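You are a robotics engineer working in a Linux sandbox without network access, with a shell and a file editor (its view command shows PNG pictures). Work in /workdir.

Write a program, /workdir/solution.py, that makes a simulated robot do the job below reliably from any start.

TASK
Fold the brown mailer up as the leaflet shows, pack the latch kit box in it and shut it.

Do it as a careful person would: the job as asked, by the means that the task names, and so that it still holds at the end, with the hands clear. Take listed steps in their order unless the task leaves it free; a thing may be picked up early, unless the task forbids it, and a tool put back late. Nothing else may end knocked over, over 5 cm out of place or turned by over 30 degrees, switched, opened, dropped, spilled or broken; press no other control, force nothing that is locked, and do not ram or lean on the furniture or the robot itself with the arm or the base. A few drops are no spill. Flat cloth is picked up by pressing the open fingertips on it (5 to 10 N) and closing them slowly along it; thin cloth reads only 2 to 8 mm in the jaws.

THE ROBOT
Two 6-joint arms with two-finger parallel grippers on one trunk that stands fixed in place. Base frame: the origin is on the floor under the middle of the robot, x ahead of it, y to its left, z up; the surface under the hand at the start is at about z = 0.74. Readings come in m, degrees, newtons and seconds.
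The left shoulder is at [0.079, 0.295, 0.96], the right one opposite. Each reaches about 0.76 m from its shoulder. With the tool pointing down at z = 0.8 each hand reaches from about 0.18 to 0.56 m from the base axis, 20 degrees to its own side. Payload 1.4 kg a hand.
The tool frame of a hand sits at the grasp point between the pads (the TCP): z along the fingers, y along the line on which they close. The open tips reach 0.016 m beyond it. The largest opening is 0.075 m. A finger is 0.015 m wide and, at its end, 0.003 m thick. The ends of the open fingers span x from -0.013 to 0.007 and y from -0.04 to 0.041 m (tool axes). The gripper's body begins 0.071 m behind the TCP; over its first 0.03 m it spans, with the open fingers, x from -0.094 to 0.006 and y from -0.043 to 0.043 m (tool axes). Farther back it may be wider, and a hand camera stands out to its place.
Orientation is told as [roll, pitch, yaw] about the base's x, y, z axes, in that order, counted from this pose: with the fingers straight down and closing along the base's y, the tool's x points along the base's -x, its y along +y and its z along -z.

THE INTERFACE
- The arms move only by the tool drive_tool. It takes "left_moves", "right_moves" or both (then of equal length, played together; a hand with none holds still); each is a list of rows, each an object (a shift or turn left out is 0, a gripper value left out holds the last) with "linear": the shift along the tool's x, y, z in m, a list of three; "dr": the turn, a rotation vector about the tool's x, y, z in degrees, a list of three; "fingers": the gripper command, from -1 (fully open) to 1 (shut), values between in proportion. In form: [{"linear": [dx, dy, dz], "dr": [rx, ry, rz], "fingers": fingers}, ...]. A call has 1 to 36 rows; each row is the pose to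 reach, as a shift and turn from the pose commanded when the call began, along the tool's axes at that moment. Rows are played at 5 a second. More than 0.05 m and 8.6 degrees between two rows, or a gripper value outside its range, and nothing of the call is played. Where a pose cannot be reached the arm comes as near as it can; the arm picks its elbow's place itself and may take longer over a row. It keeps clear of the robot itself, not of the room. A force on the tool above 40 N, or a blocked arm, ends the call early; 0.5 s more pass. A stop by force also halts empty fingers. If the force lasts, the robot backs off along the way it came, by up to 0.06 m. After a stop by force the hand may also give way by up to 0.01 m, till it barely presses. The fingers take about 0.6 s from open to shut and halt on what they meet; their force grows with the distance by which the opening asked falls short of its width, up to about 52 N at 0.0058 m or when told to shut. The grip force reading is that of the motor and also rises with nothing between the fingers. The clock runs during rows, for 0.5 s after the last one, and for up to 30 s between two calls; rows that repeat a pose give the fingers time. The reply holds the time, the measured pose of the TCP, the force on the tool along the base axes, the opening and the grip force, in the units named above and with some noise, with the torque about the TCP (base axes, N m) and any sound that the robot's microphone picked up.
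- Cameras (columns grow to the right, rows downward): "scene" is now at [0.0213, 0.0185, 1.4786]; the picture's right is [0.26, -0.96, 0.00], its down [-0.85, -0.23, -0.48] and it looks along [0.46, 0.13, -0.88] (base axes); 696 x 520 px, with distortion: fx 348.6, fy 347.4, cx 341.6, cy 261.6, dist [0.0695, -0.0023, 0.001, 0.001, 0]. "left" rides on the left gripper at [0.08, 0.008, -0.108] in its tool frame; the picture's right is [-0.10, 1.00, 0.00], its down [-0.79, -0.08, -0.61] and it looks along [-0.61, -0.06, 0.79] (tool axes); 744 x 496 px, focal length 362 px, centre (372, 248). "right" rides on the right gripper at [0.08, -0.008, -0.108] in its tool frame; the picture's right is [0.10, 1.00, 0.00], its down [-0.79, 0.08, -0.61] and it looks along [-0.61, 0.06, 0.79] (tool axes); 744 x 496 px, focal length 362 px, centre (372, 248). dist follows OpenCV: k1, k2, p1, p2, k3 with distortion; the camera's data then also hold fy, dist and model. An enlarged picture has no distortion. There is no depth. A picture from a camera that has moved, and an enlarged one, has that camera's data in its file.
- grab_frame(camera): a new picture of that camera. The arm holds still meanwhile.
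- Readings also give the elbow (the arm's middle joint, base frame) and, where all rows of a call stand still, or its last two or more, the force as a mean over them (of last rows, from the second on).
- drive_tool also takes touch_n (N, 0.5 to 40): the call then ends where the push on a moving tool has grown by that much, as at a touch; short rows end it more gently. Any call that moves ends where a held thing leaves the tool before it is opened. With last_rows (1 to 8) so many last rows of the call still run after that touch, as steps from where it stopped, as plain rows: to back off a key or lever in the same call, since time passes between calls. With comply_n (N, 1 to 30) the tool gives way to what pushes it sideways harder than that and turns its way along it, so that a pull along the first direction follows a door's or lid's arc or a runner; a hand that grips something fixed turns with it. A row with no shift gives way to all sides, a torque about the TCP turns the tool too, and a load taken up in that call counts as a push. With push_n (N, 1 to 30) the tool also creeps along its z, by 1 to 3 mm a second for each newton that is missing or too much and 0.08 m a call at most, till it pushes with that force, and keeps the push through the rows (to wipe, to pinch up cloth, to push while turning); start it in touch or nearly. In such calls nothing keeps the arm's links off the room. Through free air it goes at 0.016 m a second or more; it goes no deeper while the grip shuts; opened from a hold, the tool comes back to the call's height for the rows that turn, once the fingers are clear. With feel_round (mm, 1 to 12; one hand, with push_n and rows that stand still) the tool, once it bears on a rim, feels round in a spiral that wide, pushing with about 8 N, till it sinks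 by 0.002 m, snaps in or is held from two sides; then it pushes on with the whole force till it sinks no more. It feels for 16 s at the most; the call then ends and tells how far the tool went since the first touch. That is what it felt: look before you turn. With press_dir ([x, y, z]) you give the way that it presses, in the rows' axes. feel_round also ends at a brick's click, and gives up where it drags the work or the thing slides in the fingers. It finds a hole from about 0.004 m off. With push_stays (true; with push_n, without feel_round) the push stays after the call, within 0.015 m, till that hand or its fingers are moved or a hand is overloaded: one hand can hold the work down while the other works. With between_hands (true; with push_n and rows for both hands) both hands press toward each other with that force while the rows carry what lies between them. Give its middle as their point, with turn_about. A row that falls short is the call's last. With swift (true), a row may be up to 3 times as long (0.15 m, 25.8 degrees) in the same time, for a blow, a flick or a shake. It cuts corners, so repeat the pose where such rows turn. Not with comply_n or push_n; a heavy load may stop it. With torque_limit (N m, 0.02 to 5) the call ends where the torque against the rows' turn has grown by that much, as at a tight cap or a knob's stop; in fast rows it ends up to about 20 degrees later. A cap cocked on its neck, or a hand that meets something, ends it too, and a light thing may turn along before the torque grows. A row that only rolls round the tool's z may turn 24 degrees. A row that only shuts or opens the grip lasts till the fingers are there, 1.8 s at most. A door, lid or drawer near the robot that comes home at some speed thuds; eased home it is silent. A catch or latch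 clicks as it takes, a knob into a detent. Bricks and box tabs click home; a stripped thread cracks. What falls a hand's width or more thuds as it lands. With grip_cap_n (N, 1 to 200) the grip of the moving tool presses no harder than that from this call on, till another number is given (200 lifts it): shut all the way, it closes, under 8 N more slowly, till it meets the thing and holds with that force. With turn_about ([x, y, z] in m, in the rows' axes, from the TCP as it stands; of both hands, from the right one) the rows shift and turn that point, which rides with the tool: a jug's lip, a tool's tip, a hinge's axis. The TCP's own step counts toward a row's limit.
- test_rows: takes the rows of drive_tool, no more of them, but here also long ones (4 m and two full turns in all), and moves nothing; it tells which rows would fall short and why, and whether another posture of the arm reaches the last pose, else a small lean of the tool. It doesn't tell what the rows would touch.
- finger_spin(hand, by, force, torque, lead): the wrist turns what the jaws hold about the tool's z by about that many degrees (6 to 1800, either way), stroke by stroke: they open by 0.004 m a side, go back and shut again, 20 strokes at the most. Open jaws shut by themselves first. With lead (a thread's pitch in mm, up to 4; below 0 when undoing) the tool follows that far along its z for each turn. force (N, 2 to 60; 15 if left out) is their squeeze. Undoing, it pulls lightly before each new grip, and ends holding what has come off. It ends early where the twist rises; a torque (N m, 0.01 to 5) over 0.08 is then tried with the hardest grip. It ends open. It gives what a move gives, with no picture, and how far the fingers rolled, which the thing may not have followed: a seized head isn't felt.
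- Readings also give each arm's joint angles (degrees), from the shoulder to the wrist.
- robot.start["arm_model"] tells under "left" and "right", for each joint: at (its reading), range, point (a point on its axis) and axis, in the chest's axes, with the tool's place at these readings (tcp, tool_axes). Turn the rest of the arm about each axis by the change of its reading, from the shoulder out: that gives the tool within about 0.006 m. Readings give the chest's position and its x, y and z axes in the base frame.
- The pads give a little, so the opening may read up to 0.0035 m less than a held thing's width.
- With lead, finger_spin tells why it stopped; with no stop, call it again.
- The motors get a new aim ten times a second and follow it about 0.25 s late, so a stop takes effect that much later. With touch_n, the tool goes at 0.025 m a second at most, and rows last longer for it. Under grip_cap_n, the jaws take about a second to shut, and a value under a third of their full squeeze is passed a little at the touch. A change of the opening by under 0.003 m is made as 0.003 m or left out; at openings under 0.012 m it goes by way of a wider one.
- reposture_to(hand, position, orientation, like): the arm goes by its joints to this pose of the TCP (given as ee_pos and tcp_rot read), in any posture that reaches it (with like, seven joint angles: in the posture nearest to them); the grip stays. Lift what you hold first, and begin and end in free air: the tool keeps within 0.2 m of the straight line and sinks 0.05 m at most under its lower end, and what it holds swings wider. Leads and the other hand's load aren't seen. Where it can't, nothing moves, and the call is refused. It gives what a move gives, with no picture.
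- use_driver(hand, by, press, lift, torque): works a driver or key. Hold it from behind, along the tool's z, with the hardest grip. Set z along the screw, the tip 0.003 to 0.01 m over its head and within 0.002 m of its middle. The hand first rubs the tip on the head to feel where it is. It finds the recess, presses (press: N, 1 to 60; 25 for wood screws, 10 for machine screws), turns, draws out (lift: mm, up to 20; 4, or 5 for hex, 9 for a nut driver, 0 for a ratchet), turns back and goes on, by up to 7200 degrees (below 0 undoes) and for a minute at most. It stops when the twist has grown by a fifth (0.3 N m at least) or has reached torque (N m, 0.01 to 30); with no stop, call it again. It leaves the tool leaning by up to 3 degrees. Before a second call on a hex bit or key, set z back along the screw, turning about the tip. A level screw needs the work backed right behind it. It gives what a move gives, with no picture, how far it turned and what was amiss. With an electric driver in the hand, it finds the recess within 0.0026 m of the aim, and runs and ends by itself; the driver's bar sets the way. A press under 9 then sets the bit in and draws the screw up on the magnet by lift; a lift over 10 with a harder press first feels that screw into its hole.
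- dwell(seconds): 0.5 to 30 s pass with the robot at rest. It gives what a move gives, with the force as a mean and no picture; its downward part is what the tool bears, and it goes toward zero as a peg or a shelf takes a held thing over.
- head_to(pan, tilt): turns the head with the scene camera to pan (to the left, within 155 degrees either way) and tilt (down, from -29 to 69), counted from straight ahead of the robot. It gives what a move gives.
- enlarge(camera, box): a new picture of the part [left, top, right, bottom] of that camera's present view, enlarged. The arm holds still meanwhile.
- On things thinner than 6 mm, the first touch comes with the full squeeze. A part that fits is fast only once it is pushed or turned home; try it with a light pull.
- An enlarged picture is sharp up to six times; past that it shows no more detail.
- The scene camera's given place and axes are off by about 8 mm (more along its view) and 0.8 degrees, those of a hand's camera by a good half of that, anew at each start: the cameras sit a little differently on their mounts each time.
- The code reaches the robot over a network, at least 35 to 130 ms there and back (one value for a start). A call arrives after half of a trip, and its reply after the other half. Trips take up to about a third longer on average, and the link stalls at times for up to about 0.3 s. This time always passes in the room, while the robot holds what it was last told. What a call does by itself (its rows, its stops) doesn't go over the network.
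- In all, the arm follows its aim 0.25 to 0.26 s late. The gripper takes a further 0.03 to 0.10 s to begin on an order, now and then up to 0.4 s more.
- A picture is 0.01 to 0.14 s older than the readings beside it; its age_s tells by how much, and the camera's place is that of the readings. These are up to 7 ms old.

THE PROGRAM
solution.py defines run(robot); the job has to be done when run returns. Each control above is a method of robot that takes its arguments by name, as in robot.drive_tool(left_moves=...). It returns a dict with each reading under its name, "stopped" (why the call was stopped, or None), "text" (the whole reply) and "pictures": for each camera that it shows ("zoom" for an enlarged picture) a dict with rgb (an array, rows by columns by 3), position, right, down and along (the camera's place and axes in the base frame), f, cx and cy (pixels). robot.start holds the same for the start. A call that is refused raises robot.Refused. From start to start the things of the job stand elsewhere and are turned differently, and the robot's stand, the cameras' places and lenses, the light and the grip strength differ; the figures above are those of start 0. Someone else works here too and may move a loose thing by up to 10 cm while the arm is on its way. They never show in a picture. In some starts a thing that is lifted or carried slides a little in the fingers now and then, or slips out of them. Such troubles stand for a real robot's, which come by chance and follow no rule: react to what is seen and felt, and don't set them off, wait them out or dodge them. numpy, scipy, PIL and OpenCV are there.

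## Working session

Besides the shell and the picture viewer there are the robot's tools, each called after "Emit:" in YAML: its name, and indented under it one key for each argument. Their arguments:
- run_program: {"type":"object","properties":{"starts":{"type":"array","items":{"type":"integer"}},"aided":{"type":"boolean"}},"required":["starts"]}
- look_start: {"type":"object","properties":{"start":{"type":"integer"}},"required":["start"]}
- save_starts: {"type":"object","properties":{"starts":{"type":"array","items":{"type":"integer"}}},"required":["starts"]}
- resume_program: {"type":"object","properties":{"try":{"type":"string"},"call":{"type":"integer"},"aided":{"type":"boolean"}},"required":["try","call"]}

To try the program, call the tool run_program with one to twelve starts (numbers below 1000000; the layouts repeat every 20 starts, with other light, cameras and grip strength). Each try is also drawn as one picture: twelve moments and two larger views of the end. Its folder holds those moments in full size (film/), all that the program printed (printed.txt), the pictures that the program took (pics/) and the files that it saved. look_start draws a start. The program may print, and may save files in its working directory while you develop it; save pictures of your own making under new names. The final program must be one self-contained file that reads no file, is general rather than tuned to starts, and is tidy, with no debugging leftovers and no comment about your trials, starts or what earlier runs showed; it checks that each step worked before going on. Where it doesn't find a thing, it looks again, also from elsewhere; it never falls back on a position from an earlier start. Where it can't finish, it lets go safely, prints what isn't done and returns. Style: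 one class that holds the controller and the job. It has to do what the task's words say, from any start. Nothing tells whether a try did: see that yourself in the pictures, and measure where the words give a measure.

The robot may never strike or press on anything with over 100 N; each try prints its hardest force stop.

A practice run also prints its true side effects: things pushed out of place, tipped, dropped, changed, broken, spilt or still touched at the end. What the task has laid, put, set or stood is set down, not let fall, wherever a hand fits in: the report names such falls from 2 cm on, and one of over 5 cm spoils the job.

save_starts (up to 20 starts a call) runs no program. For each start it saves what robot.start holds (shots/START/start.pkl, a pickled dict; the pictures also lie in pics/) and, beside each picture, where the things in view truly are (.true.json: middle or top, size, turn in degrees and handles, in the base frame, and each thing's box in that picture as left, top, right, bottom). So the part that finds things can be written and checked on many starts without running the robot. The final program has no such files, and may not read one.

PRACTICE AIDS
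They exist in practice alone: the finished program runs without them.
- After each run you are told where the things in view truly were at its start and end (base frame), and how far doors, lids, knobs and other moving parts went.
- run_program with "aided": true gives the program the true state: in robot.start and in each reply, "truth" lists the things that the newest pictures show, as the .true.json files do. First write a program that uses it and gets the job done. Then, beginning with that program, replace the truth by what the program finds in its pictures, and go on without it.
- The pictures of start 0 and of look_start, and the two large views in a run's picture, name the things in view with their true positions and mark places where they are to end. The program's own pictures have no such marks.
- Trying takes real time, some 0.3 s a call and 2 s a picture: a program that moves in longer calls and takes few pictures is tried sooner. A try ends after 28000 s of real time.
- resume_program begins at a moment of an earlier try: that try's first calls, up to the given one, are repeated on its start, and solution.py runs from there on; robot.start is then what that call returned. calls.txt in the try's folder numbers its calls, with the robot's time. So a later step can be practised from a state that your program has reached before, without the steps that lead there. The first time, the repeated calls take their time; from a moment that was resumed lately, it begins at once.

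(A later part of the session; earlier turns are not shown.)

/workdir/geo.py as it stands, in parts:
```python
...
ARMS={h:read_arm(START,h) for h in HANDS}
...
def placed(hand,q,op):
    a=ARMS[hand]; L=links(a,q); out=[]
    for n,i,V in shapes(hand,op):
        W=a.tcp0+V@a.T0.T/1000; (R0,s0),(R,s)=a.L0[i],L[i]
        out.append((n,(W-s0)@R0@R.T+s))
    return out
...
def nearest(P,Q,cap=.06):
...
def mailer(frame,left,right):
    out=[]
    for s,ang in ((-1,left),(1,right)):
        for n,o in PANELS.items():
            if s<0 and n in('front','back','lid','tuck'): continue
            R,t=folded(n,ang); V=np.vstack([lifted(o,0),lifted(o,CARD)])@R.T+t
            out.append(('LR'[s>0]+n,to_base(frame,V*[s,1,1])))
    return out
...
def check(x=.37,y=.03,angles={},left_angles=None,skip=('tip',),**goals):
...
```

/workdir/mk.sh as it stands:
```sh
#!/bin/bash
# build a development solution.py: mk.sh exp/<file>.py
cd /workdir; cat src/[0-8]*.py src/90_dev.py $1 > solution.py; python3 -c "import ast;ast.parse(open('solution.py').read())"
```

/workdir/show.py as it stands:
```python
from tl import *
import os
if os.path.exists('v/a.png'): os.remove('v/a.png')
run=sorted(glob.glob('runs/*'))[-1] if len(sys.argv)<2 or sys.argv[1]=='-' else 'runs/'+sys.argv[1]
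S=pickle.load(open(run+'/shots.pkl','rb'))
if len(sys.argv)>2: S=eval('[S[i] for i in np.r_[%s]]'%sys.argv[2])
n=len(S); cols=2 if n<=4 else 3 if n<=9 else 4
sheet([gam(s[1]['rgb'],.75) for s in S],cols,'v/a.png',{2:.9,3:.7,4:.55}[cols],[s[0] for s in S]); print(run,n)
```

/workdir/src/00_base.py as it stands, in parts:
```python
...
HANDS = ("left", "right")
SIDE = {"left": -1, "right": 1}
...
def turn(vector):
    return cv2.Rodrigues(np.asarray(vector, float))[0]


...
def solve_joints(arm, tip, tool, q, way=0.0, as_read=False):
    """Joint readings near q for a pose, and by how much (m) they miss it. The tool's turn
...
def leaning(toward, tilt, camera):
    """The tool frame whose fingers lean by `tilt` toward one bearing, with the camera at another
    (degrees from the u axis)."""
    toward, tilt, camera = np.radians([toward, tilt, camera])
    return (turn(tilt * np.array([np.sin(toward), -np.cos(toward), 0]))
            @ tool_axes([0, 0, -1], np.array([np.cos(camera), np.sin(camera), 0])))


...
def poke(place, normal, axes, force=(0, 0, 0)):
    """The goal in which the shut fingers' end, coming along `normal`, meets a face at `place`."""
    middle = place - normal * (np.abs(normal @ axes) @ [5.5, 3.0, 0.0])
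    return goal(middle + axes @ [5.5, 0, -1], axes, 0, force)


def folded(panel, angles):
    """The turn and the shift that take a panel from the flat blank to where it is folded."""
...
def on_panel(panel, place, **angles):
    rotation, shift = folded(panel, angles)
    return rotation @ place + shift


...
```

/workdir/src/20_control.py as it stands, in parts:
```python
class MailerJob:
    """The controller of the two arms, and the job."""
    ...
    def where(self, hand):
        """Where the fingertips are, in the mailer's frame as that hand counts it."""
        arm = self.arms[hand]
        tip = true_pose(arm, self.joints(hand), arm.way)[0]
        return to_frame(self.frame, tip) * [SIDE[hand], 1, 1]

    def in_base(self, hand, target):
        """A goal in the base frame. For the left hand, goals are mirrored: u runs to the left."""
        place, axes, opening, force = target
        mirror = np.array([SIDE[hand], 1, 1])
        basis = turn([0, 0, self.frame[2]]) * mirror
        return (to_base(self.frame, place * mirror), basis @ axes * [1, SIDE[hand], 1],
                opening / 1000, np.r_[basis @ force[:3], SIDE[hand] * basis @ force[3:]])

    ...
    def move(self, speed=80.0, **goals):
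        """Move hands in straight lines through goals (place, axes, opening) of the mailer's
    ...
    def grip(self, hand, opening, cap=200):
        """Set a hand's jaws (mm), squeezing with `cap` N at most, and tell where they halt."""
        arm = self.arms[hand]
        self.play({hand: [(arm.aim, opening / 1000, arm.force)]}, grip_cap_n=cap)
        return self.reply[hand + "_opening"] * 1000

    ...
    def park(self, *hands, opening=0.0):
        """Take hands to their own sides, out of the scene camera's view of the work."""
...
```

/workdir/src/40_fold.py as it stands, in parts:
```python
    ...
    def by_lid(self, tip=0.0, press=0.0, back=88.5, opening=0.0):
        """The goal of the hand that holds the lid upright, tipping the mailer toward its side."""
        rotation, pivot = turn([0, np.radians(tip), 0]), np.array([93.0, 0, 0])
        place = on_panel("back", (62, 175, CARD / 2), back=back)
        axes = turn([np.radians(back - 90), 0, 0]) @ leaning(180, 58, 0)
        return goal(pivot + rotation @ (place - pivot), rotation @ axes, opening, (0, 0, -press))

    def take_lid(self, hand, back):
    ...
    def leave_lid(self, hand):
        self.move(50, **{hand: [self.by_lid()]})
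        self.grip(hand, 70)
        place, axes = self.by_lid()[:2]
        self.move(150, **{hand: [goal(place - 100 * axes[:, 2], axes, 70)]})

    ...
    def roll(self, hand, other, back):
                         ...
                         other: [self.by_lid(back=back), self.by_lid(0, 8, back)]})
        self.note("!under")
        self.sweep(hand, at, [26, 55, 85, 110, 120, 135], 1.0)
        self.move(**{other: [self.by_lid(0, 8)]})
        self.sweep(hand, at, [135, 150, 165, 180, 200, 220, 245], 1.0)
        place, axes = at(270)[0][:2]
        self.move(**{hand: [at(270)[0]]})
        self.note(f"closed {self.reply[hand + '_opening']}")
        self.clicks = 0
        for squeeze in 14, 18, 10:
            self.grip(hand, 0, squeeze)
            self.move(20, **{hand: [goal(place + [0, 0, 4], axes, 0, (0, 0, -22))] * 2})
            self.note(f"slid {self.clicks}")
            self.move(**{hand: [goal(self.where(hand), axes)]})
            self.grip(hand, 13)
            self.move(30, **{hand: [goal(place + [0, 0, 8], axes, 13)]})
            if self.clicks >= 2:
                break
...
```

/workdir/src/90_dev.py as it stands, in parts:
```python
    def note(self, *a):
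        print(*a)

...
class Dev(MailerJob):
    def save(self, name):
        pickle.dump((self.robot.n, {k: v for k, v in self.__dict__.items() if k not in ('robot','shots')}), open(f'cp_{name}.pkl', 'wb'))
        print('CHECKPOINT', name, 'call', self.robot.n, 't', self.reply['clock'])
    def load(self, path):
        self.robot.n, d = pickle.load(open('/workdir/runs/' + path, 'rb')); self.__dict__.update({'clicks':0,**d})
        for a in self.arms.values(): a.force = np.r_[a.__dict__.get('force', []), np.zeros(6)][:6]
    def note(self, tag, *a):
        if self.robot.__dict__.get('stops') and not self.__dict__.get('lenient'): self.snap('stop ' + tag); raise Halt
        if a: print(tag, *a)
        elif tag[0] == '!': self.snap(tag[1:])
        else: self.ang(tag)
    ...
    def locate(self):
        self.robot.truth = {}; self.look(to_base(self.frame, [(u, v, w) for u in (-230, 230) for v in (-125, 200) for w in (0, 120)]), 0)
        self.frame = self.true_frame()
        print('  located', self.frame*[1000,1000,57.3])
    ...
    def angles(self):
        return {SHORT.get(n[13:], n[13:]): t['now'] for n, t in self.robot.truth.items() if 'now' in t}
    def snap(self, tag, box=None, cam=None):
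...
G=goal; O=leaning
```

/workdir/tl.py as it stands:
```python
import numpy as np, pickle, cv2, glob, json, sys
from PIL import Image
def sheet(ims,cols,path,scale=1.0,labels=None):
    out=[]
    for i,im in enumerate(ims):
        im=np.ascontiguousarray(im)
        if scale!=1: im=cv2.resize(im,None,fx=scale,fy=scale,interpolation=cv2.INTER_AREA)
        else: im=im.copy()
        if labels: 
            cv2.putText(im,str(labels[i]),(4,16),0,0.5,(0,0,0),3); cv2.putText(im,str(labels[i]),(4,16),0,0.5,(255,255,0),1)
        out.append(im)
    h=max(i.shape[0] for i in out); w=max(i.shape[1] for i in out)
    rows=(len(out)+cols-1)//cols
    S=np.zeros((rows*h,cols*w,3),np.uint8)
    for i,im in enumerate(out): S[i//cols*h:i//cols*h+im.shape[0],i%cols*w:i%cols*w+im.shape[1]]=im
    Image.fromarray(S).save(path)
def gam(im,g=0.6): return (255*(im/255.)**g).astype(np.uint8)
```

```bash
cd /workdir; cat geo.py; python3 show.py 069; ls v | head -30
```

```text
"""offline geometry helpers: rough hand shapes, mailer panels, clearance"""
from tl import *
import glob
exec(''.join(open(f).read() for f in sorted(glob.glob('src/[0-8]*.py'))))
np.set_printoptions(precision=1, suppress=True, linewidth=200)
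START=pickle.load(open('shots/12/start.pkl','rb'))
def links(arm,q):
    R,s=np.eye(3),np.zeros(3); out=[]
    for i in range(6):
        p=R@arm.points[i]+s; R=R@turn(arm.axes[i]*(q[i]-arm.at[i])); s=p-R@arm.points[i]; out.append((R,s))
    return out
from scipy.spatial import ConvexHull
def box(x,y,z): return np.array([(a,b,c) for a in x for b in y for c in z],float)
def cyl(a,b,r,n=10):
    a,b=np.array(a,float),np.array(b,float); d=unit(b-a); e=unit(np.cross(d,[.3,.5,.8])); f=np.cross(d,e)
    return np.array([p+r*(e*np.cos(t)+f*np.sin(t)) for p in (a,b) for t in np.arange(n)*2*np.pi/n])
def shapes(hand,op):
    """(name, link index, convex vertices in tool mm at j5=90,j6=0)"""
    S=[]
    for s in (1,-1):
        h=op/2
        S.append(('tip',5,np.vstack([box((-4,7),(s*h,s*(h+3)),(15,)),box((-15,7),(s*h,s*(h+7)),(-10,))])))
        S.append(('finger',5,np.vstack([box((-15,7),(s*h,s*(h+7)),(-10,)),box((-80,7),(s*h,s*(h+28)),(-62,-71))])))
    cy=8 if hand=='left' else -8
    S+=[('body',5,box((-94,6),(-43,43),(-71,-101))),('motor',5,cyl((-44,0,-101),(-44,0,-140),31)),
        ('stalk',5,cyl((-14,0,-115),(80,cy,-115),7,6)),('camera',5,box((68,98),(cy-13,cy+13),(-102,-130))),
        ('l5',4,box((-80,-12),(-30,30),(-135,-195))),('l4',3,box((-140,-80),(-31,31),(-135,-200))),('l4b',3,np.vstack([box((-110,-80),(-31,31),(-190,)),cyl((-44,-35,-240),(-44,35,-240),35)])),
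        ('fore',2,np.vstack([cyl((-44,-38,-240),(-44,38,-240),35),cyl((0,-32,-296),(0,32,-296),30),cyl((202,-45,-296),(202,45,-296),40)]))]
    return S
ARMS={h:read_arm(START,h) for h in HANDS}
for h,a in ARMS.items():
    a.q0=solve_joints(a,np.array([.4,-.3*SIDE[h],.9]),TOOL_DOWN,a.at,as_read=True)[0]; a.L0=links(a,a.q0); a.tcp0,a.T0=chain(a,a.q0)[:2]
def placed(hand,q,op):
    a=ARMS[hand]; L=links(a,q); out=[]
    for n,i,V in shapes(hand,op):
        W=a.tcp0+V@a.T0.T/1000; (R0,s0),(R,s)=a.L0[i],L[i]
        out.append((n,(W-s0)@R0@R.T+s))
    return out
def draw(im,pic,parts,col):
    for n,W in parts:
        px=project(pic,W); cv2.polylines(im,[cv2.convexHull(np.clip(px,-5e3,5e3).astype(np.int32))],True,col,1,cv2.LINE_AA)
import mujoco
PANELS={'front':[(-90,-59),(-90,-121.8),(90,-121.8),(90,-59)],'back':[(-90,59),(-90,121.9),(90,121.9),(90,59)],
 'lid':[(-82.2,121.9),(-82.2,236.5),(82.2,236.5),(82.2,121.9)],'tuck':[(-77.3,236.5),(-77.3,275),(-60,293.5),(60,293.5),(77.3,275),(77.3,236.5)],
 'front_ear':[(90,-62),(90,-120.3),(119,-118.3),(144,-104.5),(144,-66),(140,-62)],'back_ear':[(90,62),(90,120.3),(119,118.3),(144,104.5),(144,66),(140,62)],
 'outer':[(93.2,-60.6),(156.3,-60.6),(156.3,60.6),(93.2,60.6)],'top':[(156.3,-56.5),(163.1,-56.5),(163.1,56.5),(156.3,56.5)],'inner':[(163.1,-56.5),(223.5,-53.5),(223.5,53.5),(163.1,56.5)],
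 'wing':[(82,124),(91,125.5),(100,131),(109,139),(118,149),(127,160),(135.5,173),(135.5,212),(82.2,230.5)]}
def gjk(A,B):
    """distance of two convex vertex sets (Frank-Wolfe on the difference), 0 if touching"""
    from scipy.optimize import nnls
    S=[A[0]-B[0]]; v=S[0]
    for _ in range(25):
        w=A[(A@v).argmin()]-B[(B@v).argmax()]
        if v@v-v@w<1e-7*1+1e-3*(v@v): break
        S.append(w); M=np.array(S).T
        l=nnls(np.vstack([M,np.ones(len(S))*10]),np.array([0,0,0,10.]))[0]; l/=l.sum(); v=M@l; S=[s for s,x in zip(S,l) if x>1e-9]
        if v@v<1e-8: return 0.
    return float(np.sqrt(v@v))
def nearest(P,Q,cap=.06):
    best=(cap,'-')
    for n,A in P:
        lo,hi=A.min(0),A.max(0)
        for m,B in Q:
            if np.linalg.norm(np.maximum(0,np.maximum(lo-B.max(0),B.min(0)-hi)))<best[0]:
                d=gjk(A,B)
                if d<best[0]: best=(d,n+'/'+m)
    return best
def mailer(frame,left,right):
    out=[]
    for s,ang in ((-1,left),(1,right)):
        for n,o in PANELS.items():
            if s<0 and n in('front','back','lid','tuck'): continue
            R,t=folded(n,ang); V=np.vstack([lifted(o,0),lifted(o,CARD)])@R.T+t
            out.append(('LR'[s>0]+n,to_base(frame,V*[s,1,1])))
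    return out
ROBOT=[('plate',box((-.2,.168),(-.4,.4),(.6,.838)))]+[('foot',cyl((.06,y,.84),(.06,y,1.0),.05)) for y in(.3,-.3)]
def check(x=.37,y=.03,angles={},left_angles=None,skip=('tip',),**goals):
    j=MailerJob.__new__(MailerJob); j.frame=np.array([x,y,-np.pi/2]); P={}; txt=''
    M=mailer(j.frame,{**angles,**(left_angles or {})},angles)
    for h,g in goals.items():
        a=ARMS[h]; q,miss=solve_joints(a,*j.in_base(h,g)[:2],a.at); P[h]=placed(h,q,g[2])
        z=min((W[:,2].min()-TABLE,n) for n,W in P[h] if n not in('tip','finger')); r=nearest(P[h],ROBOT); m=nearest([p for p in P[h] if p[0] not in skip],[p for p in M if p[1][:,2].max()>TABLE+.004])
        txt+=f"{h[0]} {np.degrees(q).round(0).astype(int)}"+(f" MISS{miss*1000:.0f}" if miss>.001 else '')+f" z {z[0]*1000:.0f}:{z[1]} rob {r[0]*1000:.0f}:{r[1]} card {m[0]*1000:.0f}:{m[1]} | "
    if len(P)==2: d=nearest(P['left'],P['right'],.15); txt+=f"hands {d[0]*1000:.0f}:{d[1]}"
    return txt
G=goal;O=leaning

def score(h,g,angles,left_angles=None,other=None,x=.36,y=.03,skip=('tip',),ignore=()):
    """least margins: (miss, joint margin deg, table, robot, card, hands), names"""
    j=MailerJob.__new__(MailerJob); j.frame=np.array([x,y,-np.pi/2]); a=ARMS[h]
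    q,miss=solve_joints(a,*j.in_base(h,g)[:2],a.at)
    if miss>.001: return None
    P=placed(h,q,g[2]); z=min(W[:,2].min()-TABLE for n,W in P if n not in('tip','finger'))
    if z<.004: return None
    M=[p for p in mailer(j.frame,{**angles,**(left_angles or {})},angles) if p[1][:,2].max()>TABLE+.004 and p[0] not in ignore]
    r=nearest(P,ROBOT,.03); m=nearest([p for p in P if p[0] not in skip],M,.03); d=nearest(P,other,.04) if other else (.04,'')
    return np.array([np.degrees(np.minimum(q-a.limits[:,0],a.limits[:,1]-q).min()),z*1000,r[0]*1000,m[0]*1000,d[0]*1000]),m[1]
def parts(h,g,x=.36,y=.03):
    j=MailerJob.__new__(MailerJob); j.frame=np.array([x,y,-np.pi/2]); a=ARMS[h]
    return placed(h,solve_joints(a,*j.in_base(h,g)[:2],a.at)[0],g[2])
def scan(hands,steps,cands,top=12,cap=(15,20,20,12,25),**kw):
    """steps(cand) -> list of (goal, angles, left_angles); rank by the worst capped margin"""
    from multiprocessing import Pool
    global _job
    def _job(c):
        worst=np.full(5,99.); name=''
        for h in hands:
            for g,A,B,*o in steps(c):
                if h=='left' and B is not None: A,B=({**A,**B},A)
                s=score(h,g,A,B,other=o[0].get(h) if o else None,**kw)
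                if s is None: return None
                if s[0][3]<worst[3]: name=s[1]
                worst=np.minimum(worst,s[0])
                if worst.min()<=0: return None
        m=np.minimum(worst/cap,1); return m.min()+.1*m.mean(),c,worst,name
    with Pool() as p: R=[r for r in p.map(_call,cands,chunksize=4) if r]
    R.sort(key=lambda r:-r[0]); print(len(R),'of',len(cands),' margins: joint table robot card hands')
    for r in R[:top]: print(r[1],r[2].round(0),r[3])
def _call(c): return _job(c)
import itertools
all0.png
all1.png
all2.png
all3.png
leaf.pngTraceback (most recent call last):
  File "/workdir/show.py", line 5, in <module>
    S=pickle.load(open(run+'/shots.pkl','rb'))
                  ~~~~^^^^^^^^^^^^^^^^^^^^^^^
FileNotFoundError: [Errno 2] No such file or directory: 'runs/069/shots.pkl'
```

```bash
cd /workdir; python3 show.py 069_start0 "-4,-3,-2,-1"; python3 - <<'E'
import pickle
S=pickle.load(open('/workdir/runs/069_start0/shots.pkl','rb')); print([s[0] for s in S], S[0][1]['rgb'].shape)
E
nproc
```

```text
runs/069_start0 4
['tipped', 'in', 'over', 'back', 'carried', 'back_ear', 'front_ear', 'back_ear', 'front_ear', 'ears', 'under', 'rolled', 'under', 'stop !rolled'] (517, 696, 3)
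2
```

View /workdir/v/a.png

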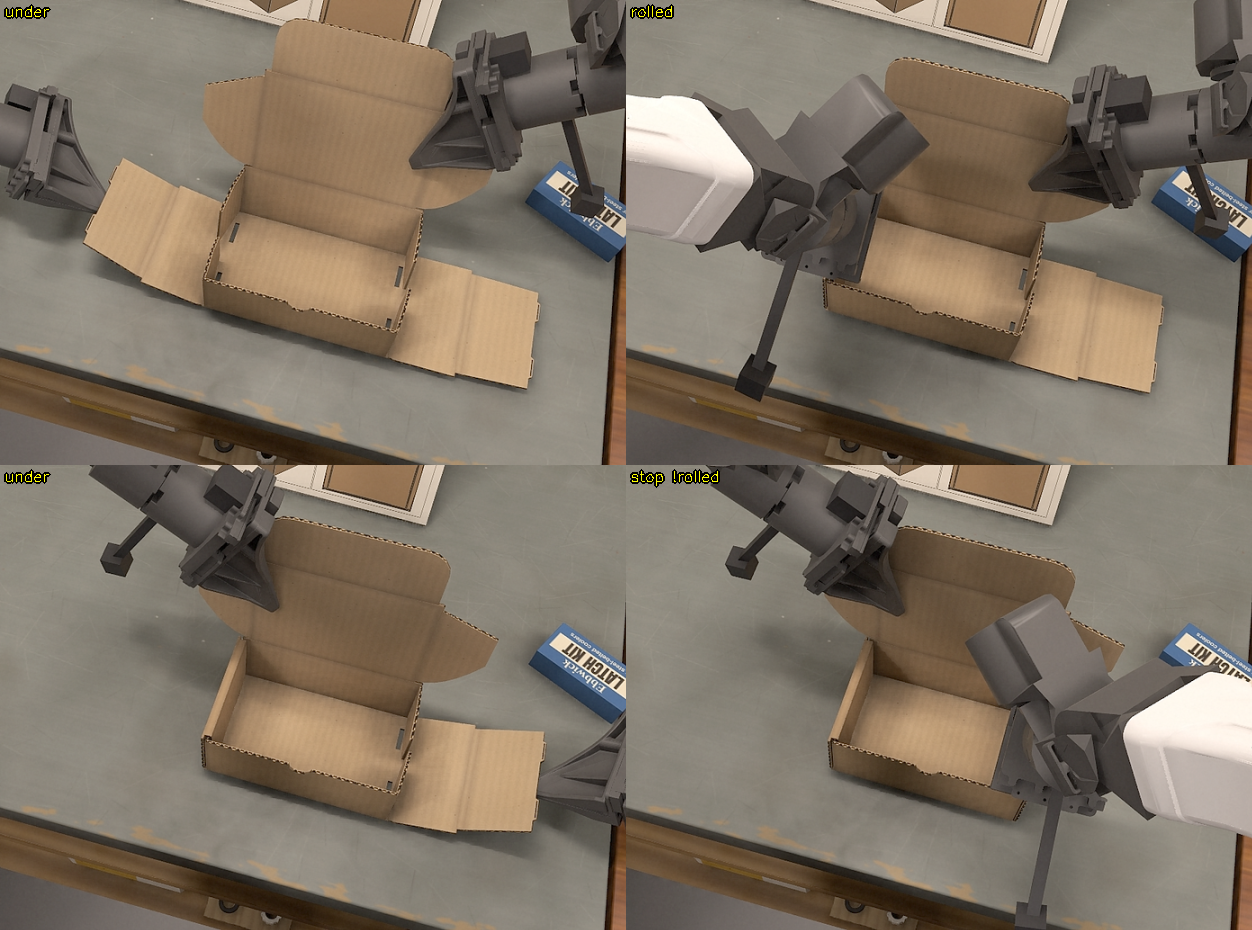

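```bash
cd /workdir; python3 - <<'E'
s=open('src/40_fold.py').read()
i=s.index("        self.clicks = 0\n        for squeeze")
s=s[:i]+'''
    def latch(self, hand):
        place, axes = np.array([88.5, -5, 12.0]), leaning(90, 33, -90)
'''
open('src/40_fold.py','w').write(s)
E
cat > exp/l1.py <<'E'
def fine(j,tag,h='right'):
    a=j.angles(); s=h[0].upper()
    print(tag,'o%.1f t%.1f i%.1f sum%.1f'%(a['o'+s],a['t'+s],a['i'+s],a['o'+s]+a['t'+s]+a['i'+s]),'op%.1f'%(j.reply[h+'_opening']*1000),'g',j.reply[h+'_grasp_force'],j.where(h),np.array(j.reply[h+"_ft_force"])@turn([0,0,j.frame[2]])*[SIDE[h],1,1],'tilt',j.robot.truth['brown mailer']['tilt'],'clk',j.clicks)
def experiment(j):
    j.load('069_start0/cp_left.pkl')
    j.locate(); j.take_lid('left',87); j.leave_lid('right')
    j.frame=np.array([.42,.03,-np.pi/2]); j.move(40,left=[j.by_lid()]); j.locate(); j.move(left=[j.by_lid(0,8)]); j.note('carried')
    j.roll('right','left',86); j.save('closed'); j.clicks=0
    print({k:v for k,v in j.robot.truth['brown mailer'].items()}); print([n for n in j.robot.truth]); print(j.robot.truth['brown mailer right inner wall'] if 'brown mailer right inner wall' in j.robot.truth else '')
    fine(j,'closed')
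    place=j.where('right'); axes=O(90,33,-90)
    j.grip('right',0,5); fine(j,'grip5')
    for f in (4,8,12,16):
        j.move(20,right=[G(place,axes,0,(0,.25*f,-f))]*2); fine(j,f'f{f}')
E
./mk.sh exp/l1.py
```

```text
(no output)
```

Emit:
resume_program:
  try: "069_start0"
  call: 298
  aided: true

```text
start 0: the program ran to its end; ended at 576 s after 36 calls; force stops 0; side effects: spares mailer lid is still touched; spares mailer right side is still touched; spares mailer right inner is still touched; picture: runs/070_start0/film.png
truly, at the start (base frame, m): brown mailer middle [0.375, 0.164, 0.741], turned -127.0 degrees; latch kit box middle [0.454, -0.119, 0.754], turned -2.0 degrees; brown mailer inside top [0.379, 0.162, 0.743], turned -127.0 degrees; brown mailer front wall middle [0.303, 0.218, 0.741], turned to 0.0 degrees (shut 90.0, open 0.0); brown mailer left front ear middle [0.373, 0.311, 0.741], turned to -0.0 degrees (shut 90.0, open 0.0); brown mailer left outer wall middle [0.45, 0.264, 0.741], turned to -0.0 degrees (shut 90.0, open 0.0); brown mailer right front ear middle [0.234, 0.124, 0.741], turned to -0.0 degrees (shut 90.0, open 0.0); brown mailer right outer wall middle [0.301, 0.064, 0.741], turned to -0.0 degrees (shut 90.0, open 0.0); brown mailer back wall middle [0.448, 0.11, 0.741], turned to -0.0 degrees (shut 90.0, open 0.0); brown mailer left wall top middle [0.471, 0.292, 0.741], turned to 0.0 degrees (shut 90.0, open 0.0); brown mailer left back ear middle [0.516, 0.204, 0.741], turned to 0.0 degrees (shut 90.0, open 0.0); brown mailer right wall top middle [0.28, 0.036, 0.741], turned to 0.0 degrees (shut 90.0, open 0.0); brown mailer left inner wall middle [0.491, 0.32, 0.741], turned to 0.0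 degrees (shut 90.0, open 0.0); brown mailer right back ear middle [0.378, 0.018, 0.741], turned to 0.0 degrees (shut 90.0, open 0.0); brown mailer right inner wall middle [0.259, 0.008, 0.741], turned to 0.0 degrees (shut 90.0, open 0.0); brown mailer lid middle [0.519, 0.057, 0.741], turned to -0.0 degrees (shut 90.0, open 0.0)
truly, at the end (base frame, m): brown mailer middle [0.416, 0.026, 0.741], turned -91.0 degrees; latch kit box middle [0.549, -0.233, 0.754], turned 61.0 degrees; brown mailer inside top [0.42, 0.026, 0.743], turned -91.0 degrees; brown mailer right inner wall middle [0.415, -0.061, 0.775], turned to 100.1 degrees (shut 90.0, open 0.0); brown mailer right outer wall middle [0.415, -0.068, 0.773], turned to 89.7 degrees (shut 90.0, open 0.0); brown mailer right wall top middle [0.415, -0.064, 0.805], turned to 80.2 degrees (shut 90.0, open 0.0); brown mailer right front ear middle [0.381, -0.064, 0.772], turned to 89.5 degrees (shut 90.0, open 0.0); brown mailer left lid wing middle [0.478, 0.131, 0.863], turned to -1.0 degrees (shut 90.0, open 0.0); brown mailer right back ear middle [0.448, -0.065, 0.772], turned to 89.5 degrees (shut 90.0, open 0.0); brown mailer lid middle [0.477, 0.025, 0.862], turned to 0.6 degrees (shut 90.0, open 0.0); brown mailer left wall top middle [0.417, 0.116, 0.805], turned to 82.6 degrees (shut 90.0, open 0.0); brown mailer right lid wing middle [0.475, -0.08, 0.863], turned to 0.1 degrees (shut 90.0, open 0.0); brown mailer front wall middle [0.356, 0.026, 0.773], turned to 88.6 degrees (shut 90.0, open 0.0); brown mailer tuck flap middle [0.477, 0.025, 0.947], turned to -0.2 degrees (shut 90.0, open 0.0); brown mailer back wall middle [0.475, 0.025, 0.773], turned to 88.8 degrees (shut 90.0, open 0.0); brown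 mailer left inner wall middle [0.417, 0.112, 0.774], turned to 96.7 degrees (shut 90.0, open 0.0)
truly, parts that move: brown mailer front wall turns from 90 (shut) to 0 (open) degrees: 0 at the start, 0 to 100.2 on the way, 88.6 at the end; brown mailer left front ear turns from 90 (shut) to 0 (open) degrees: -0 at the start, -6.3 to 145.5 on the way, 89.5 at the end; brown mailer left outer wall turns from 90 (shut) to 0 (open) degrees: -0 at the start, -0.7 to 90.5 on the way, 89.6 at the end; brown mailer right front ear turns from 90 (shut) to 0 (open) degrees: -0 at the start, -8.1 to 142.9 on the way, 89.5 at the end; brown mailer right outer wall turns from 90 (shut) to 0 (open) degrees: -0 at the start, -0.1 to 90.4 on the way, 89.7 at the end; brown mailer back wall turns from 90 (shut) to 0 (open) degrees: -0 at the start, -0 to 109 on the way, 88.8 at the end; brown mailer left wall top turns from 90 (shut) to 0 (open) degrees: 0 at the start, 0 to 95.5 on the way, 82.6 at the end; brown mailer left back ear turns from 90 (shut) to 0 (open) degrees: 0 at the start, -5.4 to 137.6 on the way, 89.5 at the end
  located [391.2  33.7 -91.6]
[pinched] lid=-0.1 wL=-1.0 | -0 -0 y-0.0 UP0 t1 | l:62 64 116 F(1 1 2)
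[lid 2.1] lid=1.5 | 0 -0 y0.2 UP1 t2 |
  located [412.6  29.3 -90.5]
[carried]  | -0 -0 y-0.3 | l:64 62 113 F(-0 1 8) r:145 39 167 F(-0 0 -1)
[under] B=88 eLB=90 eRB=87 eRF=85 iL=97 iR=6.6 oL=90 oR=14 tL=83 tR=7.4 | -3 3 y-0.4 UP1 t2 | l:66 67 113 F(-1 2 4) r:203 -7 37 F(1 1 -1)
[135 [-3.1  2.6 -0.6]] eRB=90 eRF=90 iR=14 lid=-1.5 oR=90 tR=30 | -3 2 y-0.3 UP0 t1 | l:66 66 113 F(0 -0 8) r:78 -5 99 F(1 -1 3)
[245 [ 3.1 -5.8  5.1]] iR=52 lid=0.8 oR=89 tR=98 | -3 1 y-0.4 | l:66 62 114 F(0 2 7) r:77 1 24 F(-0 -1 2)
[closed 0.0109] iR=108 oR=90 tR=69 | -3 2 y-0.4 | r:85 0 24 F(1 -2 6)
CHECKPOINT closed call 329 t 569.5
{'name': 'brown mailer', 'centre': [0.416, 0.026, 0.741], 'size': [0.186, 0.118, 0.003], 'yaw': -91.0, 'tilt': 0, 'foot_top_z': [0.74, 0.743]}
['brown mailer', 'latch kit box', 'brown mailer inside', 'brown mailer left lid wing', 'brown mailer right inner wall', 'brown mailer right wall top', 'brown mailer lid', 'brown mailer left wall top', 'brown mailer right outer wall', 'brown mailer left back ear', 'brown mailer tuck flap', 'brown mailer left inner wall', 'brown mailer left outer wall', 'brown mailer back wall', 'brown mailer right front ear', 'brown mailer right back ear', 'brown mailer right lid wing', 'brown mailer front wall']
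{'name': 'brown mailer right inner wall', 'centre': [0.415, -0.059, 0.776], 'handles': [[0.415, -0.058, 0.753]], 'moves': 'turns', 'axis': [-1.0, 0.01, 0.0], 'pivot': [0.415, -0.061, 0.807], 'now': 107.5, 'shut_open': [90.0, 0.0]}
closed o90.1 t69.0 i107.5 sum266.6 op10.9 g 13.9 [85.1  0.4 23.8] [ 0.7 -1.9  6.5] tilt 0 clk 0
grip5 o89.9 t72.7 i107.4 sum270.0 op9.4 g 7.3 [86.5  0.6 23.5] [-0.8 -0.4  3.2] tilt 0 clk 0
f4 o89.9 t73.0 i107.2 sum270.1 op9.1 g 6.9 [87.2  0.1 23.8] [-0.5 -0.1 -0.7] tilt 0 clk 0
f8 o89.9 t73.0 i107.1 sum270.0 op9.1 g 7.3 [87.1 -0.9 22.9] [-1.3 -1.6  3.5] tilt 0 clk 0
f12 o89.9 t73.6 i106.6 sum270.1 op9.4 g 7.2 [87.2 -1.4 22. ] [-1.3  0.1  6.3] tilt 0 clk 0
   call 334 heard : click, click
f16 o89.7 t80.2 i100.1 sum270.0 op9.4 g 7.6 [87.4 -2.2 20.3] [-0.8 -0.2  9.3] tilt 0 clk 2
```

```bash
cd /workdir
python3 - <<'E'
s=open('exp/l1.py').read()
open('src/91_fine.py','w').write(s[:s.index('def experiment')])
E
cat mk.sh
cat > exp/l2.py <<'E'
def experiment(j):
    j.load('070_start0/cp_closed.pkl'); j.clicks=0
    axes=O(90,45,-90)
    j.move(30,right=[G((88.5,-5,14),O(90,33,-90),14),G((88.5,25,18),axes,14)]); fine(j,'tilted')
    j.move(30,right=[G((88.5,25,16),axes,9)])
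    j.grip('right',0,3); fine(j,'grip')
    for w,f in ((10,4),(8,8),(8,12),(8,16),(8,20),(8,25)):
        j.move(20,right=[G((88.5,25,w),axes,0,(0,0,-f))]*2); fine(j,f'f{f}')
    j.snap('palm')
    j.move(20,right=[G((88.5,25,12),axes,0)]); fine(j,'off')
    j.grip('right',25); j.move(right=[G(np.array((88.5,25,12))-100*axes[:,2],axes,25)]); fine(j,'out')
    j.leave_lid('left'); j.park(*HANDS); j.locate(); j.note('!box'); j.save('box')
E
sed -i 's#src/90_dev.py#src/9*.py#' mk.sh; ./mk.sh exp/l2.py
```

```text
#!/bin/bash
# build a development solution.py: mk.sh exp/<file>.py
cd /workdir; cat src/[0-8]*.py src/90_dev.py $1 > solution.py; python3 -c "import ast;ast.parse(open('solution.py').read())"
```

Emit:
resume_program:
  try: "070_start0"
  call: 329
  aided: true

```text
start 0: the program ran to its end; ended at 596 s after 19 calls; force stops 0; side effects: none; picture: runs/071_start0/film.png
truly, at the start (base frame, m): brown mailer middle [0.375, 0.164, 0.741], turned -127.0 degrees; latch kit box middle [0.454, -0.119, 0.754], turned -2.0 degrees; brown mailer inside top [0.379, 0.162, 0.743], turned -127.0 degrees; brown mailer front wall middle [0.303, 0.218, 0.741], turned to 0.0 degrees (shut 90.0, open 0.0); brown mailer left front ear middle [0.373, 0.311, 0.741], turned to -0.0 degrees (shut 90.0, open 0.0); brown mailer left outer wall middle [0.45, 0.264, 0.741], turned to -0.0 degrees (shut 90.0, open 0.0); brown mailer right front ear middle [0.234, 0.124, 0.741], turned to -0.0 degrees (shut 90.0, open 0.0); brown mailer right outer wall middle [0.301, 0.064, 0.741], turned to -0.0 degrees (shut 90.0, open 0.0); brown mailer back wall middle [0.448, 0.11, 0.741], turned to -0.0 degrees (shut 90.0, open 0.0); brown mailer left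 wall top middle [0.471, 0.292, 0.741], turned to 0.0 degrees (shut 90.0, open 0.0); brown mailer left back ear middle [0.516, 0.204, 0.741], turned to 0.0 degrees (shut 90.0, open 0.0); brown mailer right wall top middle [0.28, 0.036, 0.741], turned to 0.0 degrees (shut 90.0, open 0.0); brown mailer left inner wall middle [0.491, 0.32, 0.741], turned to 0.0 degrees (shut 90.0, open 0.0); brown mailer right back ear middle [0.378, 0.018, 0.741], turned to 0.0 degrees (shut 90.0, open 0.0); brown mailer right inner wall middle [0.259, 0.008, 0.741], turned to 0.0 degrees (shut 90.0, open 0.0); brown mailer lid middle [0.519, 0.057, 0.741], turned to -0.0 degrees (shut 90.0, open 0.0)
truly, at the end (base frame, m): brown mailer middle [0.415, 0.024, 0.741], turned -90.0 degrees; latch kit box middle [0.549, -0.233, 0.754], turned 61.0 degrees; brown mailer inside top [0.419, 0.024, 0.743], turned -90.0 degrees; brown mailer left wall top middle [0.416, 0.115, 0.805], turned to 82.6 degrees (shut 90.0, open 0.0); brown mailer left lid wing middle [0.477, 0.129, 0.863], turned to -1.0 degrees (shut 90.0, open 0.0); brown mailer left front ear middle [0.383, 0.115, 0.772], turned to 89.5 degrees (shut 90.0, open 0.0); brown mailer left outer wall middle [0.416, 0.118, 0.773], turned to 89.6 degrees (shut 90.0, open 0.0); brown mailer left inner wall middle [0.416, 0.111, 0.774], turned to 96.7 degrees (shut 90.0, open 0.0); ice chest middle [0.517, -0.73, 0.828], turned -90.0 degrees; brown mailer right lid wing middle [0.475, -0.081, 0.863], turned to 0.1 degrees (shut 90.0, open 0.0); brown mailer right wall top middle [0.415, -0.066, 0.804], turned to 90.6 degrees (shut 90.0, open 0.0); brown mailer right front ear middle [0.382, -0.065, 0.772], turned to 89.5 degrees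 (shut 90.0, open 0.0)
truly, parts that move: brown mailer front wall turns from 90 (shut) to 0 (open) degrees: 0 at the start, 0 to 89.3 on the way, 89.3 at the end; brown mailer left front ear turns from 90 (shut) to 0 (open) degrees: -0 at the start, -0 to 89.5 on the way, 89.5 at the end; brown mailer left outer wall turns from 90 (shut) to 0 (open) degrees: -0 at the start, -0 to 89.6 on the way, 89.6 at the end; brown mailer right front ear turns from 90 (shut) to 0 (open) degrees: -0 at the start, -0 to 90 on the way, 89.5 at the end; brown mailer right outer wall turns from 90 (shut) to 0 (open) degrees: -0 at the start, -0 to 90.4 on the way, 89.6 at the end; brown mailer back wall turns from 90 (shut) to 0 (open) degrees: -0 at the start, -0 to 89.2 on the way, 89.2 at the end; brown mailer left wall top turns from 90 (shut) to 0 (open) degrees: 0 at the start, 0 to 82.6 on the way, 82.6 at the end; brown mailer left back ear turns from 90 (shut) to 0 (open) degrees: 0 at the start, 0 to 0 on the way, 0 at the end
tilted o89.6 t70.5 i104.5 sum264.6 op13.8 g 1.3 [86.4 18.4 14.4] [ 0.1 -1.1  1.9] tilt 0 clk 0
grip o89.8 t74.1 i106.0 sum269.9 op9.1 g 7.4 [89.1 19.  14.1] [ 1.  -1.3  2.8] tilt 0 clk 0
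   call 333 heard : click, click
f4 o90.0 t80.6 i99.7 sum270.3 op9.4 g 5.8 [88.9 18.6 10.8] [ 1.6 -2.1  7. ] tilt 0 clk 2
f8 o90.1 t81.0 i99.3 sum270.4 op9.4 g 5.1 [88.2 17.4  8.1] [-0.2 -1.3 12.8] tilt 0 clk 2
f12 o90.1 t81.2 i99.2 sum270.5 op9.4 g 5.6 [87.7 15.6  6.4] [-1.2 -0.8 16.2] tilt 0 clk 2
f16 o89.8 t84.1 i96.3 sum270.2 op9.4 g 5.8 [88.  13.4  3.9] [-0.9 -1.3 19.1] tilt 0 clk 2
f20 o89.7 t90.8 i89.6 sum270.1 op9.4 g 5.8 [89.2  9.9 -1.1] [-1.5 -1.  24.4] tilt 0 clk 2
f25 o89.6 t90.9 i89.5 sum270.0 op9.4 g 5.8 [89.   6.6 -5.4] [-3.2 -0.2 27.3] tilt 0 clk 2
[palm] B=89 F=89 eRB=90 eRF=90 iL=97 iR=90 oR=90 tL=83 tR=91 | -2 1 y0.1 | r:89 7 -5 F(-3 -0 27)
off o89.6 t90.9 i89.5 sum270.0 op9.4 g 5.4 [90.1 19.8  9.5] [-1.8 -1.9  1.2] tilt 0 clk 2
out o89.6 t90.6 i88.8 sum269.0 op25.2 g 0.0 [ 89.4 -46.2  81.4] [-0.8  0.6  0.2] tilt 0 clk 2
  located [413.2  30.8 -90.9]
[box] eLF=90 eRF=90 iL=97 oL=90 tL=83 tR=91 | -0 0 y0.0 |
CHECKPOINT box call 348 t 595.9
```

```bash
cd /workdir
cat > o.py <<'E'
from geo import *
A=dict(front=89,back=89,outer=90,top=90,inner=90,front_ear=90,back_ear=90)
for v in (0,-6):
  for w in (11,90):
    print('pack',v,w,check(.415,.03,A,right=G((7,v,w),O(0,0,0),60)))
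def lidgoal(panel,place,tilt=58,**a):
    a={**A,**a}; R=folded(panel,a)[0]@turn([-np.pi/2,0,0])
    return G(on_panel(panel,(*place,1.4),**a),R@O(180,tilt,0))
print('high',check(.415,.03,{**A,'wing':84},right=lidgoal('lid',(55,225)),skip=('tip','finger')))
for tilt in (45,58,68):
  for th in (0,30,60,90,105):
    print('tuck',tilt,th,check(.415,.03,{**A,'wing':84,'tuck':th},right=lidgoal('tuck',(52,272),tilt,tuck=th),skip=('tip','finger')))
for a in (-20,0,45,90,120,140):
    an={**A,'wing':a}; face=folded('wing',an)[0]
    first,last=(190,58,-80),(135,55,-120)
    axes=O(*(np.array(first)+np.subtract(last,first)*max(a,0)/142))
    print('wing',a,check(.415,.03,an,{'wing':0},right=poke(on_panel('wing',(125,195,0),**an),face[:,2],axes),left=lidgoal('lid',(55,225)),skip=('tip','finger')))
E
OMP_NUM_THREADS=1 python3 o.py
```

```text
pack 0 11 r [ 46  69  43  66  90 -44] z 105:body rob 60:- card 0:finger/Lwing | 
pack 0 90 r [ 46  68  28  83  90 -44] z 184:body rob 60:- card 0:finger/Rlid | 
pack -6 11 r [ 47  68  47  65  90 -43] z 104:body rob 60:- card 0:l4/Lwing | 
pack -6 90 r [ 47  65  34  80  90 -43] z 184:body rob 60:- card 6:finger/Rlid | 
high r [ 19  34  84  33  36 -56] z 159:camera rob 60:- card 44:body/Rtuck | 
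tuck 45 0 r [ 24  37  61  59  49 -58] z 239:camera rob 60:- card 60:- | 
tuck 45 30 r [ 30  12 108  12  64 -61] z 230:camera rob 60:- card 60:- | 
tuck 45 60 r [ 37   7 138 -35  78 -72] z 199:body rob 60:- card 60:- | 
tuck 45 90 r [ 40  30 149 -86  86 -89] MISS3 z 151:body rob 60:- card 47:body/Rwing | 
tuck 45 105 r [ 40  33 148 -86  85 -99] MISS14 z 132:body rob 60:- card 45:body/Rwing | 
tuck 58 0 r [ 20  32  76  43  36 -56] z 206:camera rob 60:- card 60:- | 
tuck 58 30 r [ 24  12 114   1  48 -61] z 201:camera rob 60:- card 60:- | 
tuck 58 60 r [ 29  10 140 -43  59 -73] z 191:body rob 60:- card 60:body/Rwing | 
tuck 58 90 r [ 32  31 149 -86  63 -91] MISS3 z 151:body rob 60:- card 43:body/Rwing | 
tuck 58 105 r [  30   34  148  -86   60 -104] MISS12 z 126:body rob 60:- card 43:body/Rwing | 
tuck 68 0 r [ 17  29  87  27  27 -50] z 181:camera rob 60:- card 60:- | 
tuck 68 30 r [ 21  14 118 -10  36 -59] z 179:camera rob 60:- card 60:- | 
tuck 68 60 r [ 24  15 140 -50  44 -73] z 180:camera rob 60:- card 55:body/Rwing | 
tuck 68 90 r [ 26  33 146 -86  47 -92] MISS2 z 149:body rob 60:- card 43:body/Rwing | 
tuck 68 105 r [  24   37  145  -86   44 -107] MISS9 z 120:body rob 60:- card 43:body/Rwing | 
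wing -20 r [ 7 69 35 80 32 -5] z 155:body rob 60:- card 60:- | l [ 12  32  85  44  33 -68] z 158:camera rob 60:- card 44:body/Rtuck | hands 150:-
wing 0 r [ 7 62 48 74 32 -6] z 155:body rob 60:- card 60:- | l [ 12  32  85  44  33 -68] z 158:camera rob 60:- card 44:body/Rtuck | hands 150:-
wing 45 r [ 8 35 98 24 36 22] z 155:body rob 60:- card 60:- | l [ 12  32  85  44  33 -68] z 158:camera rob 60:- card 44:body/Rtuck | hands 150:-
wing 90 r [ 15  22 121  -8  50  46] z 157:body rob 60:- card 60:- | l [ 12  32  85  44  33 -68] z 158:camera rob 60:- card 44:body/Rtuck | hands 142:tip/tip
wing 120 r [ 21  19 127 -18  63  57] z 158:body rob 60:- card 55:body/Rtuck | l [ 12  32  85  44  33 -68] z 158:camera rob 60:- card 44:body/Rtuck | hands 118:tip/tip
wing 140 r [ 25  19 127 -21  73  63] z 159:body rob 60:- card 46:body/Rtuck | l [ 12  32  85  44  33 -68] z 158:camera rob 60:- card 44:body/Rtuck | hands 104:tip/tip
```

```bash
cd /workdir; cat > o.py <<'E'
from geo import *
A=dict(front=89,back=89,outer=90,top=90,inner=90,front_ear=90,back_ear=90)
for cam in (0,180):
 for t in (0,15,25,35):
  for yaw in (0,-12,12):
    ax=O(180+yaw,t,cam+yaw)
    print(cam,t,yaw,check(.415,.03,A,right=G((7*np.cos(np.radians(cam)),-5,11),ax,60),skip=('tip','finger')),check(.415,.03,A,right=G((7*np.cos(np.radians(cam)),-5,80),ax,50),skip=('tip','finger'))[-28:])
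E
OMP_NUM_THREADS=1 python3 o.py; python3 show.py 071_start0
```

```text
0 0 0 r [ 47  68  46  65  90 -43] z 104:body rob 60:- card 0:l4/Lwing |   rob 60:- card 7:l4/Rtuck | 
0 0 -12 r [ 46  71  41  68  90 -32] z 105:body rob 60:- card 0:body/Lwing |  rob 60:- card 1:body/Rlid | 
0 0 12 r [ 48  65  52  62  90 -54] z 104:body rob 60:- card 0:l4/Lwing |  rob 60:- card 14:l4/Rtuck | 
0 15 0 r [ 43  54  73  42  79 -46] z 101:body rob 60:- card 0:l4/Rtuck |  ob 60:- card 19:body/Rlid | 
0 15 -12 r [ 43  53  74  39  81 -34] z 101:body rob 60:- card 0:l4/Rtuck |  ob 60:- card 6:body/Rtuck | 
0 15 12 r [ 43  54  71  45  77 -58] z 101:body rob 60:- card 0:l4/Rtuck |  b 60:- card 15:body/Rtuck | 
0 25 0 r [ 40  48  85  29  71 -47] z 84:camera rob 60:- card 0:l4/Rtuck |  ob 60:- card 19:body/Rlid | 
0 25 -12 r [ 40  46  88  24  75 -35] z 83:camera rob 60:- card 0:l4/Rtuck |  b 60:- card 10:body/Rtuck | 
0 25 12 r [ 39  50  81  36  68 -60] z 84:camera rob 60:- card 0:l4/Rtuck |  b 60:- card 11:body/Rtuck | 
0 35 0 r [ 37  44  95  17  62 -48] z 60:camera rob 60:- card 0:l4/Rtuck |  rob 60:- card 18:l4/Rtuck | 
0 35 -12 r [ 38  42 100   8  68 -35] z 59:camera rob 60:- card 0:l4/Rtuck |  b 60:- card 15:body/Rtuck | 
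0 35 12 r [ 36  47  88  28  58 -62] z 60:camera rob 60:- card 0:l4/Rlid |  ob 60:- card 7:body/Rtuck | 
180 0 0 r [ 37  54  74  51  86 116] MISS10 z 97:body rob 60:- card 0:body/Rlid |  rob 60:- card 0:body/Rlid | 
180 0 -12 r [ 36  55  73  52  82 116] MISS20 z 90:body rob 60:- card 0:body/Rlid |  rob 60:- card 0:body/Rlid | 
180 0 12 r [ 39  54  74  51  90 116] z 103:body rob 60:- card 0:body/Rlid |  rob 60:- card 0:body/Rlid | 
180 15 0 r [ 33  50  88  35  75 116] MISS7 z 72:body rob 60:- card 0:body/Rwing |   rob 60:- card 0:l4/Rtuck | 
180 15 -12 r [ 32  50  88  35  72 116] MISS17 z 67:body rob 60:- card 0:body/Rwing |  ob 60:- card 0:body/Rwing | 
180 15 12 r [ 33  51  85  37  76 112] z 74:body rob 60:- card 0:body/Rlid |  rob 60:- card 0:body/Rlid | 
180 25 0 r [ 30  49  95  24  66 116] MISS6 z 51:body rob 60:- card 0:body/Rback_ear |   rob 60:- card 0:l4/Rtuck | 
180 25 -12 r [ 30  49  95  24  65 116] MISS16 z 50:body rob 60:- card 0:body/Rback_ear |   rob 60:- card 0:l4/Rtuck | 
180 25 12 r [ 30  51  90  30  66 110] z 53:body rob 60:- card 0:body/Rback |  rob 60:- card 0:body/Rlid | 
180 35 0 r [ 28  50 100  14  58 116] MISS5 z 30:body rob 60:- card 0:body/Rfront_ear |   rob 60:- card 0:l4/Rtuck | 
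180 35 -12 r [ 28  50 100  14  58 116] MISS16 z 30:body rob 60:- card 0:body/Rfront_ear |   rob 60:- card 0:l4/Rtuck | 
180 35 12 r [ 27  53  93  22  56 108] z 30:body rob 60:- card 0:body/Rback |  rob 60:- card 0:body/Rlid | 
runs/071_start0 2
```

View /workdir/v/a.png

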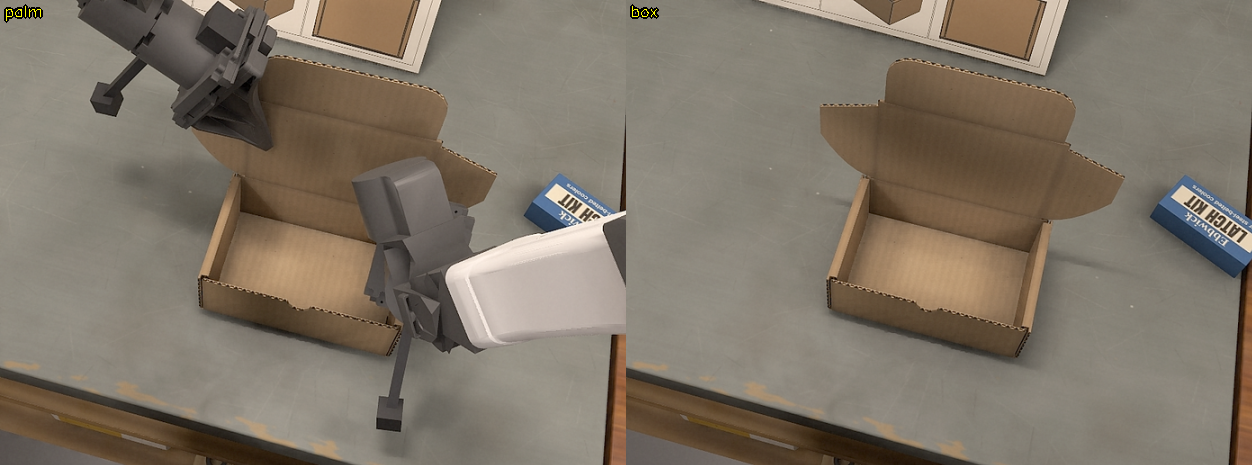

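```bash
cd /workdir; cat > o.py <<'E'
from geo import *
A=dict(front=89,back=89,outer=90,top=90,inner=90,front_ear=90,back_ear=90)
def test(yawbox,lean,ky,v,tilt,u=7,x=.415,y=.03):
    j=MailerJob.__new__(MailerJob); j.frame=np.array([x,y,np.radians(yawbox)]); a=ARMS['right']
    ax=turn([0,0,np.radians(ky)])@turn([np.radians(lean),0,0])@O(180,tilt,0)
    M=mailer(j.frame,A,A); out=[]
    for w,op in((14,57),(50,50),(95,50)):
        q,miss=solve_joints(a,*j.in_base('right',G((u,v,w),ax,op))[:2],a.at); P=placed('right',q,op)
        out.append(nearest(P,M,.03))
    b=min(out); return b[0]*1000,b[1]
R=[]
for yb in (-90,-100,-110,-120):
  best=[]
  for lean in (0,6,12,18):
    r=max((test(yb,lean,ky,v,t),ky,v,t) for ky in (0,8,16) for v in (-6,0,6,12) for t in (0,))
    print(yb,lean,r)
E
OMP_NUM_THREADS=1 python3 o.py
```

```text
-90 0 ((0.9368645982399451, 'l4/Rlid'), 16, -6, 0)
-90 6 ((6.560333485640518, 'finger/Rfront'), 0, -6, 0)
-90 12 ((9.720226649809328, 'finger/Rfront'), 0, 6, 0)
-90 18 ((6.399618260978579, 'finger/Rfront'), 0, 12, 0)
-100 0 ((5.978339157457886, 'l4/Lwing'), 8, -6, 0)
-100 6 ((8.259311926688564, 'finger/Rlid'), 0, 0, 0)
-100 12 ((9.12388063051661, 'finger/Rfront'), 0, 6, 0)
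-100 18 ((5.851483667867755, 'finger/Rfront'), 0, 12, 0)
-110 0 ((6.32707137131836, 'finger/Rfront'), 8, -6, 0)
-110 6 ((9.039534076886834, 'finger/Rlid'), 0, 0, 0)
-110 12 ((8.47296662666898, 'finger/Rfront'), 0, 6, 0)
-110 18 ((5.263104797665307, 'finger/Rfront'), 0, 12, 0)
-120 0 ((7.351224343432106, 'finger/Rlid'), 0, -6, 0)
-120 6 ((9.838919145261944, 'finger/Rfront'), 0, 0, 0)
-120 12 ((7.796617218071364, 'finger/Rfront'), 0, 6, 0)
-120 18 ((4.6606222691079155, 'finger/Rfront'), 0, 12, 0)
```

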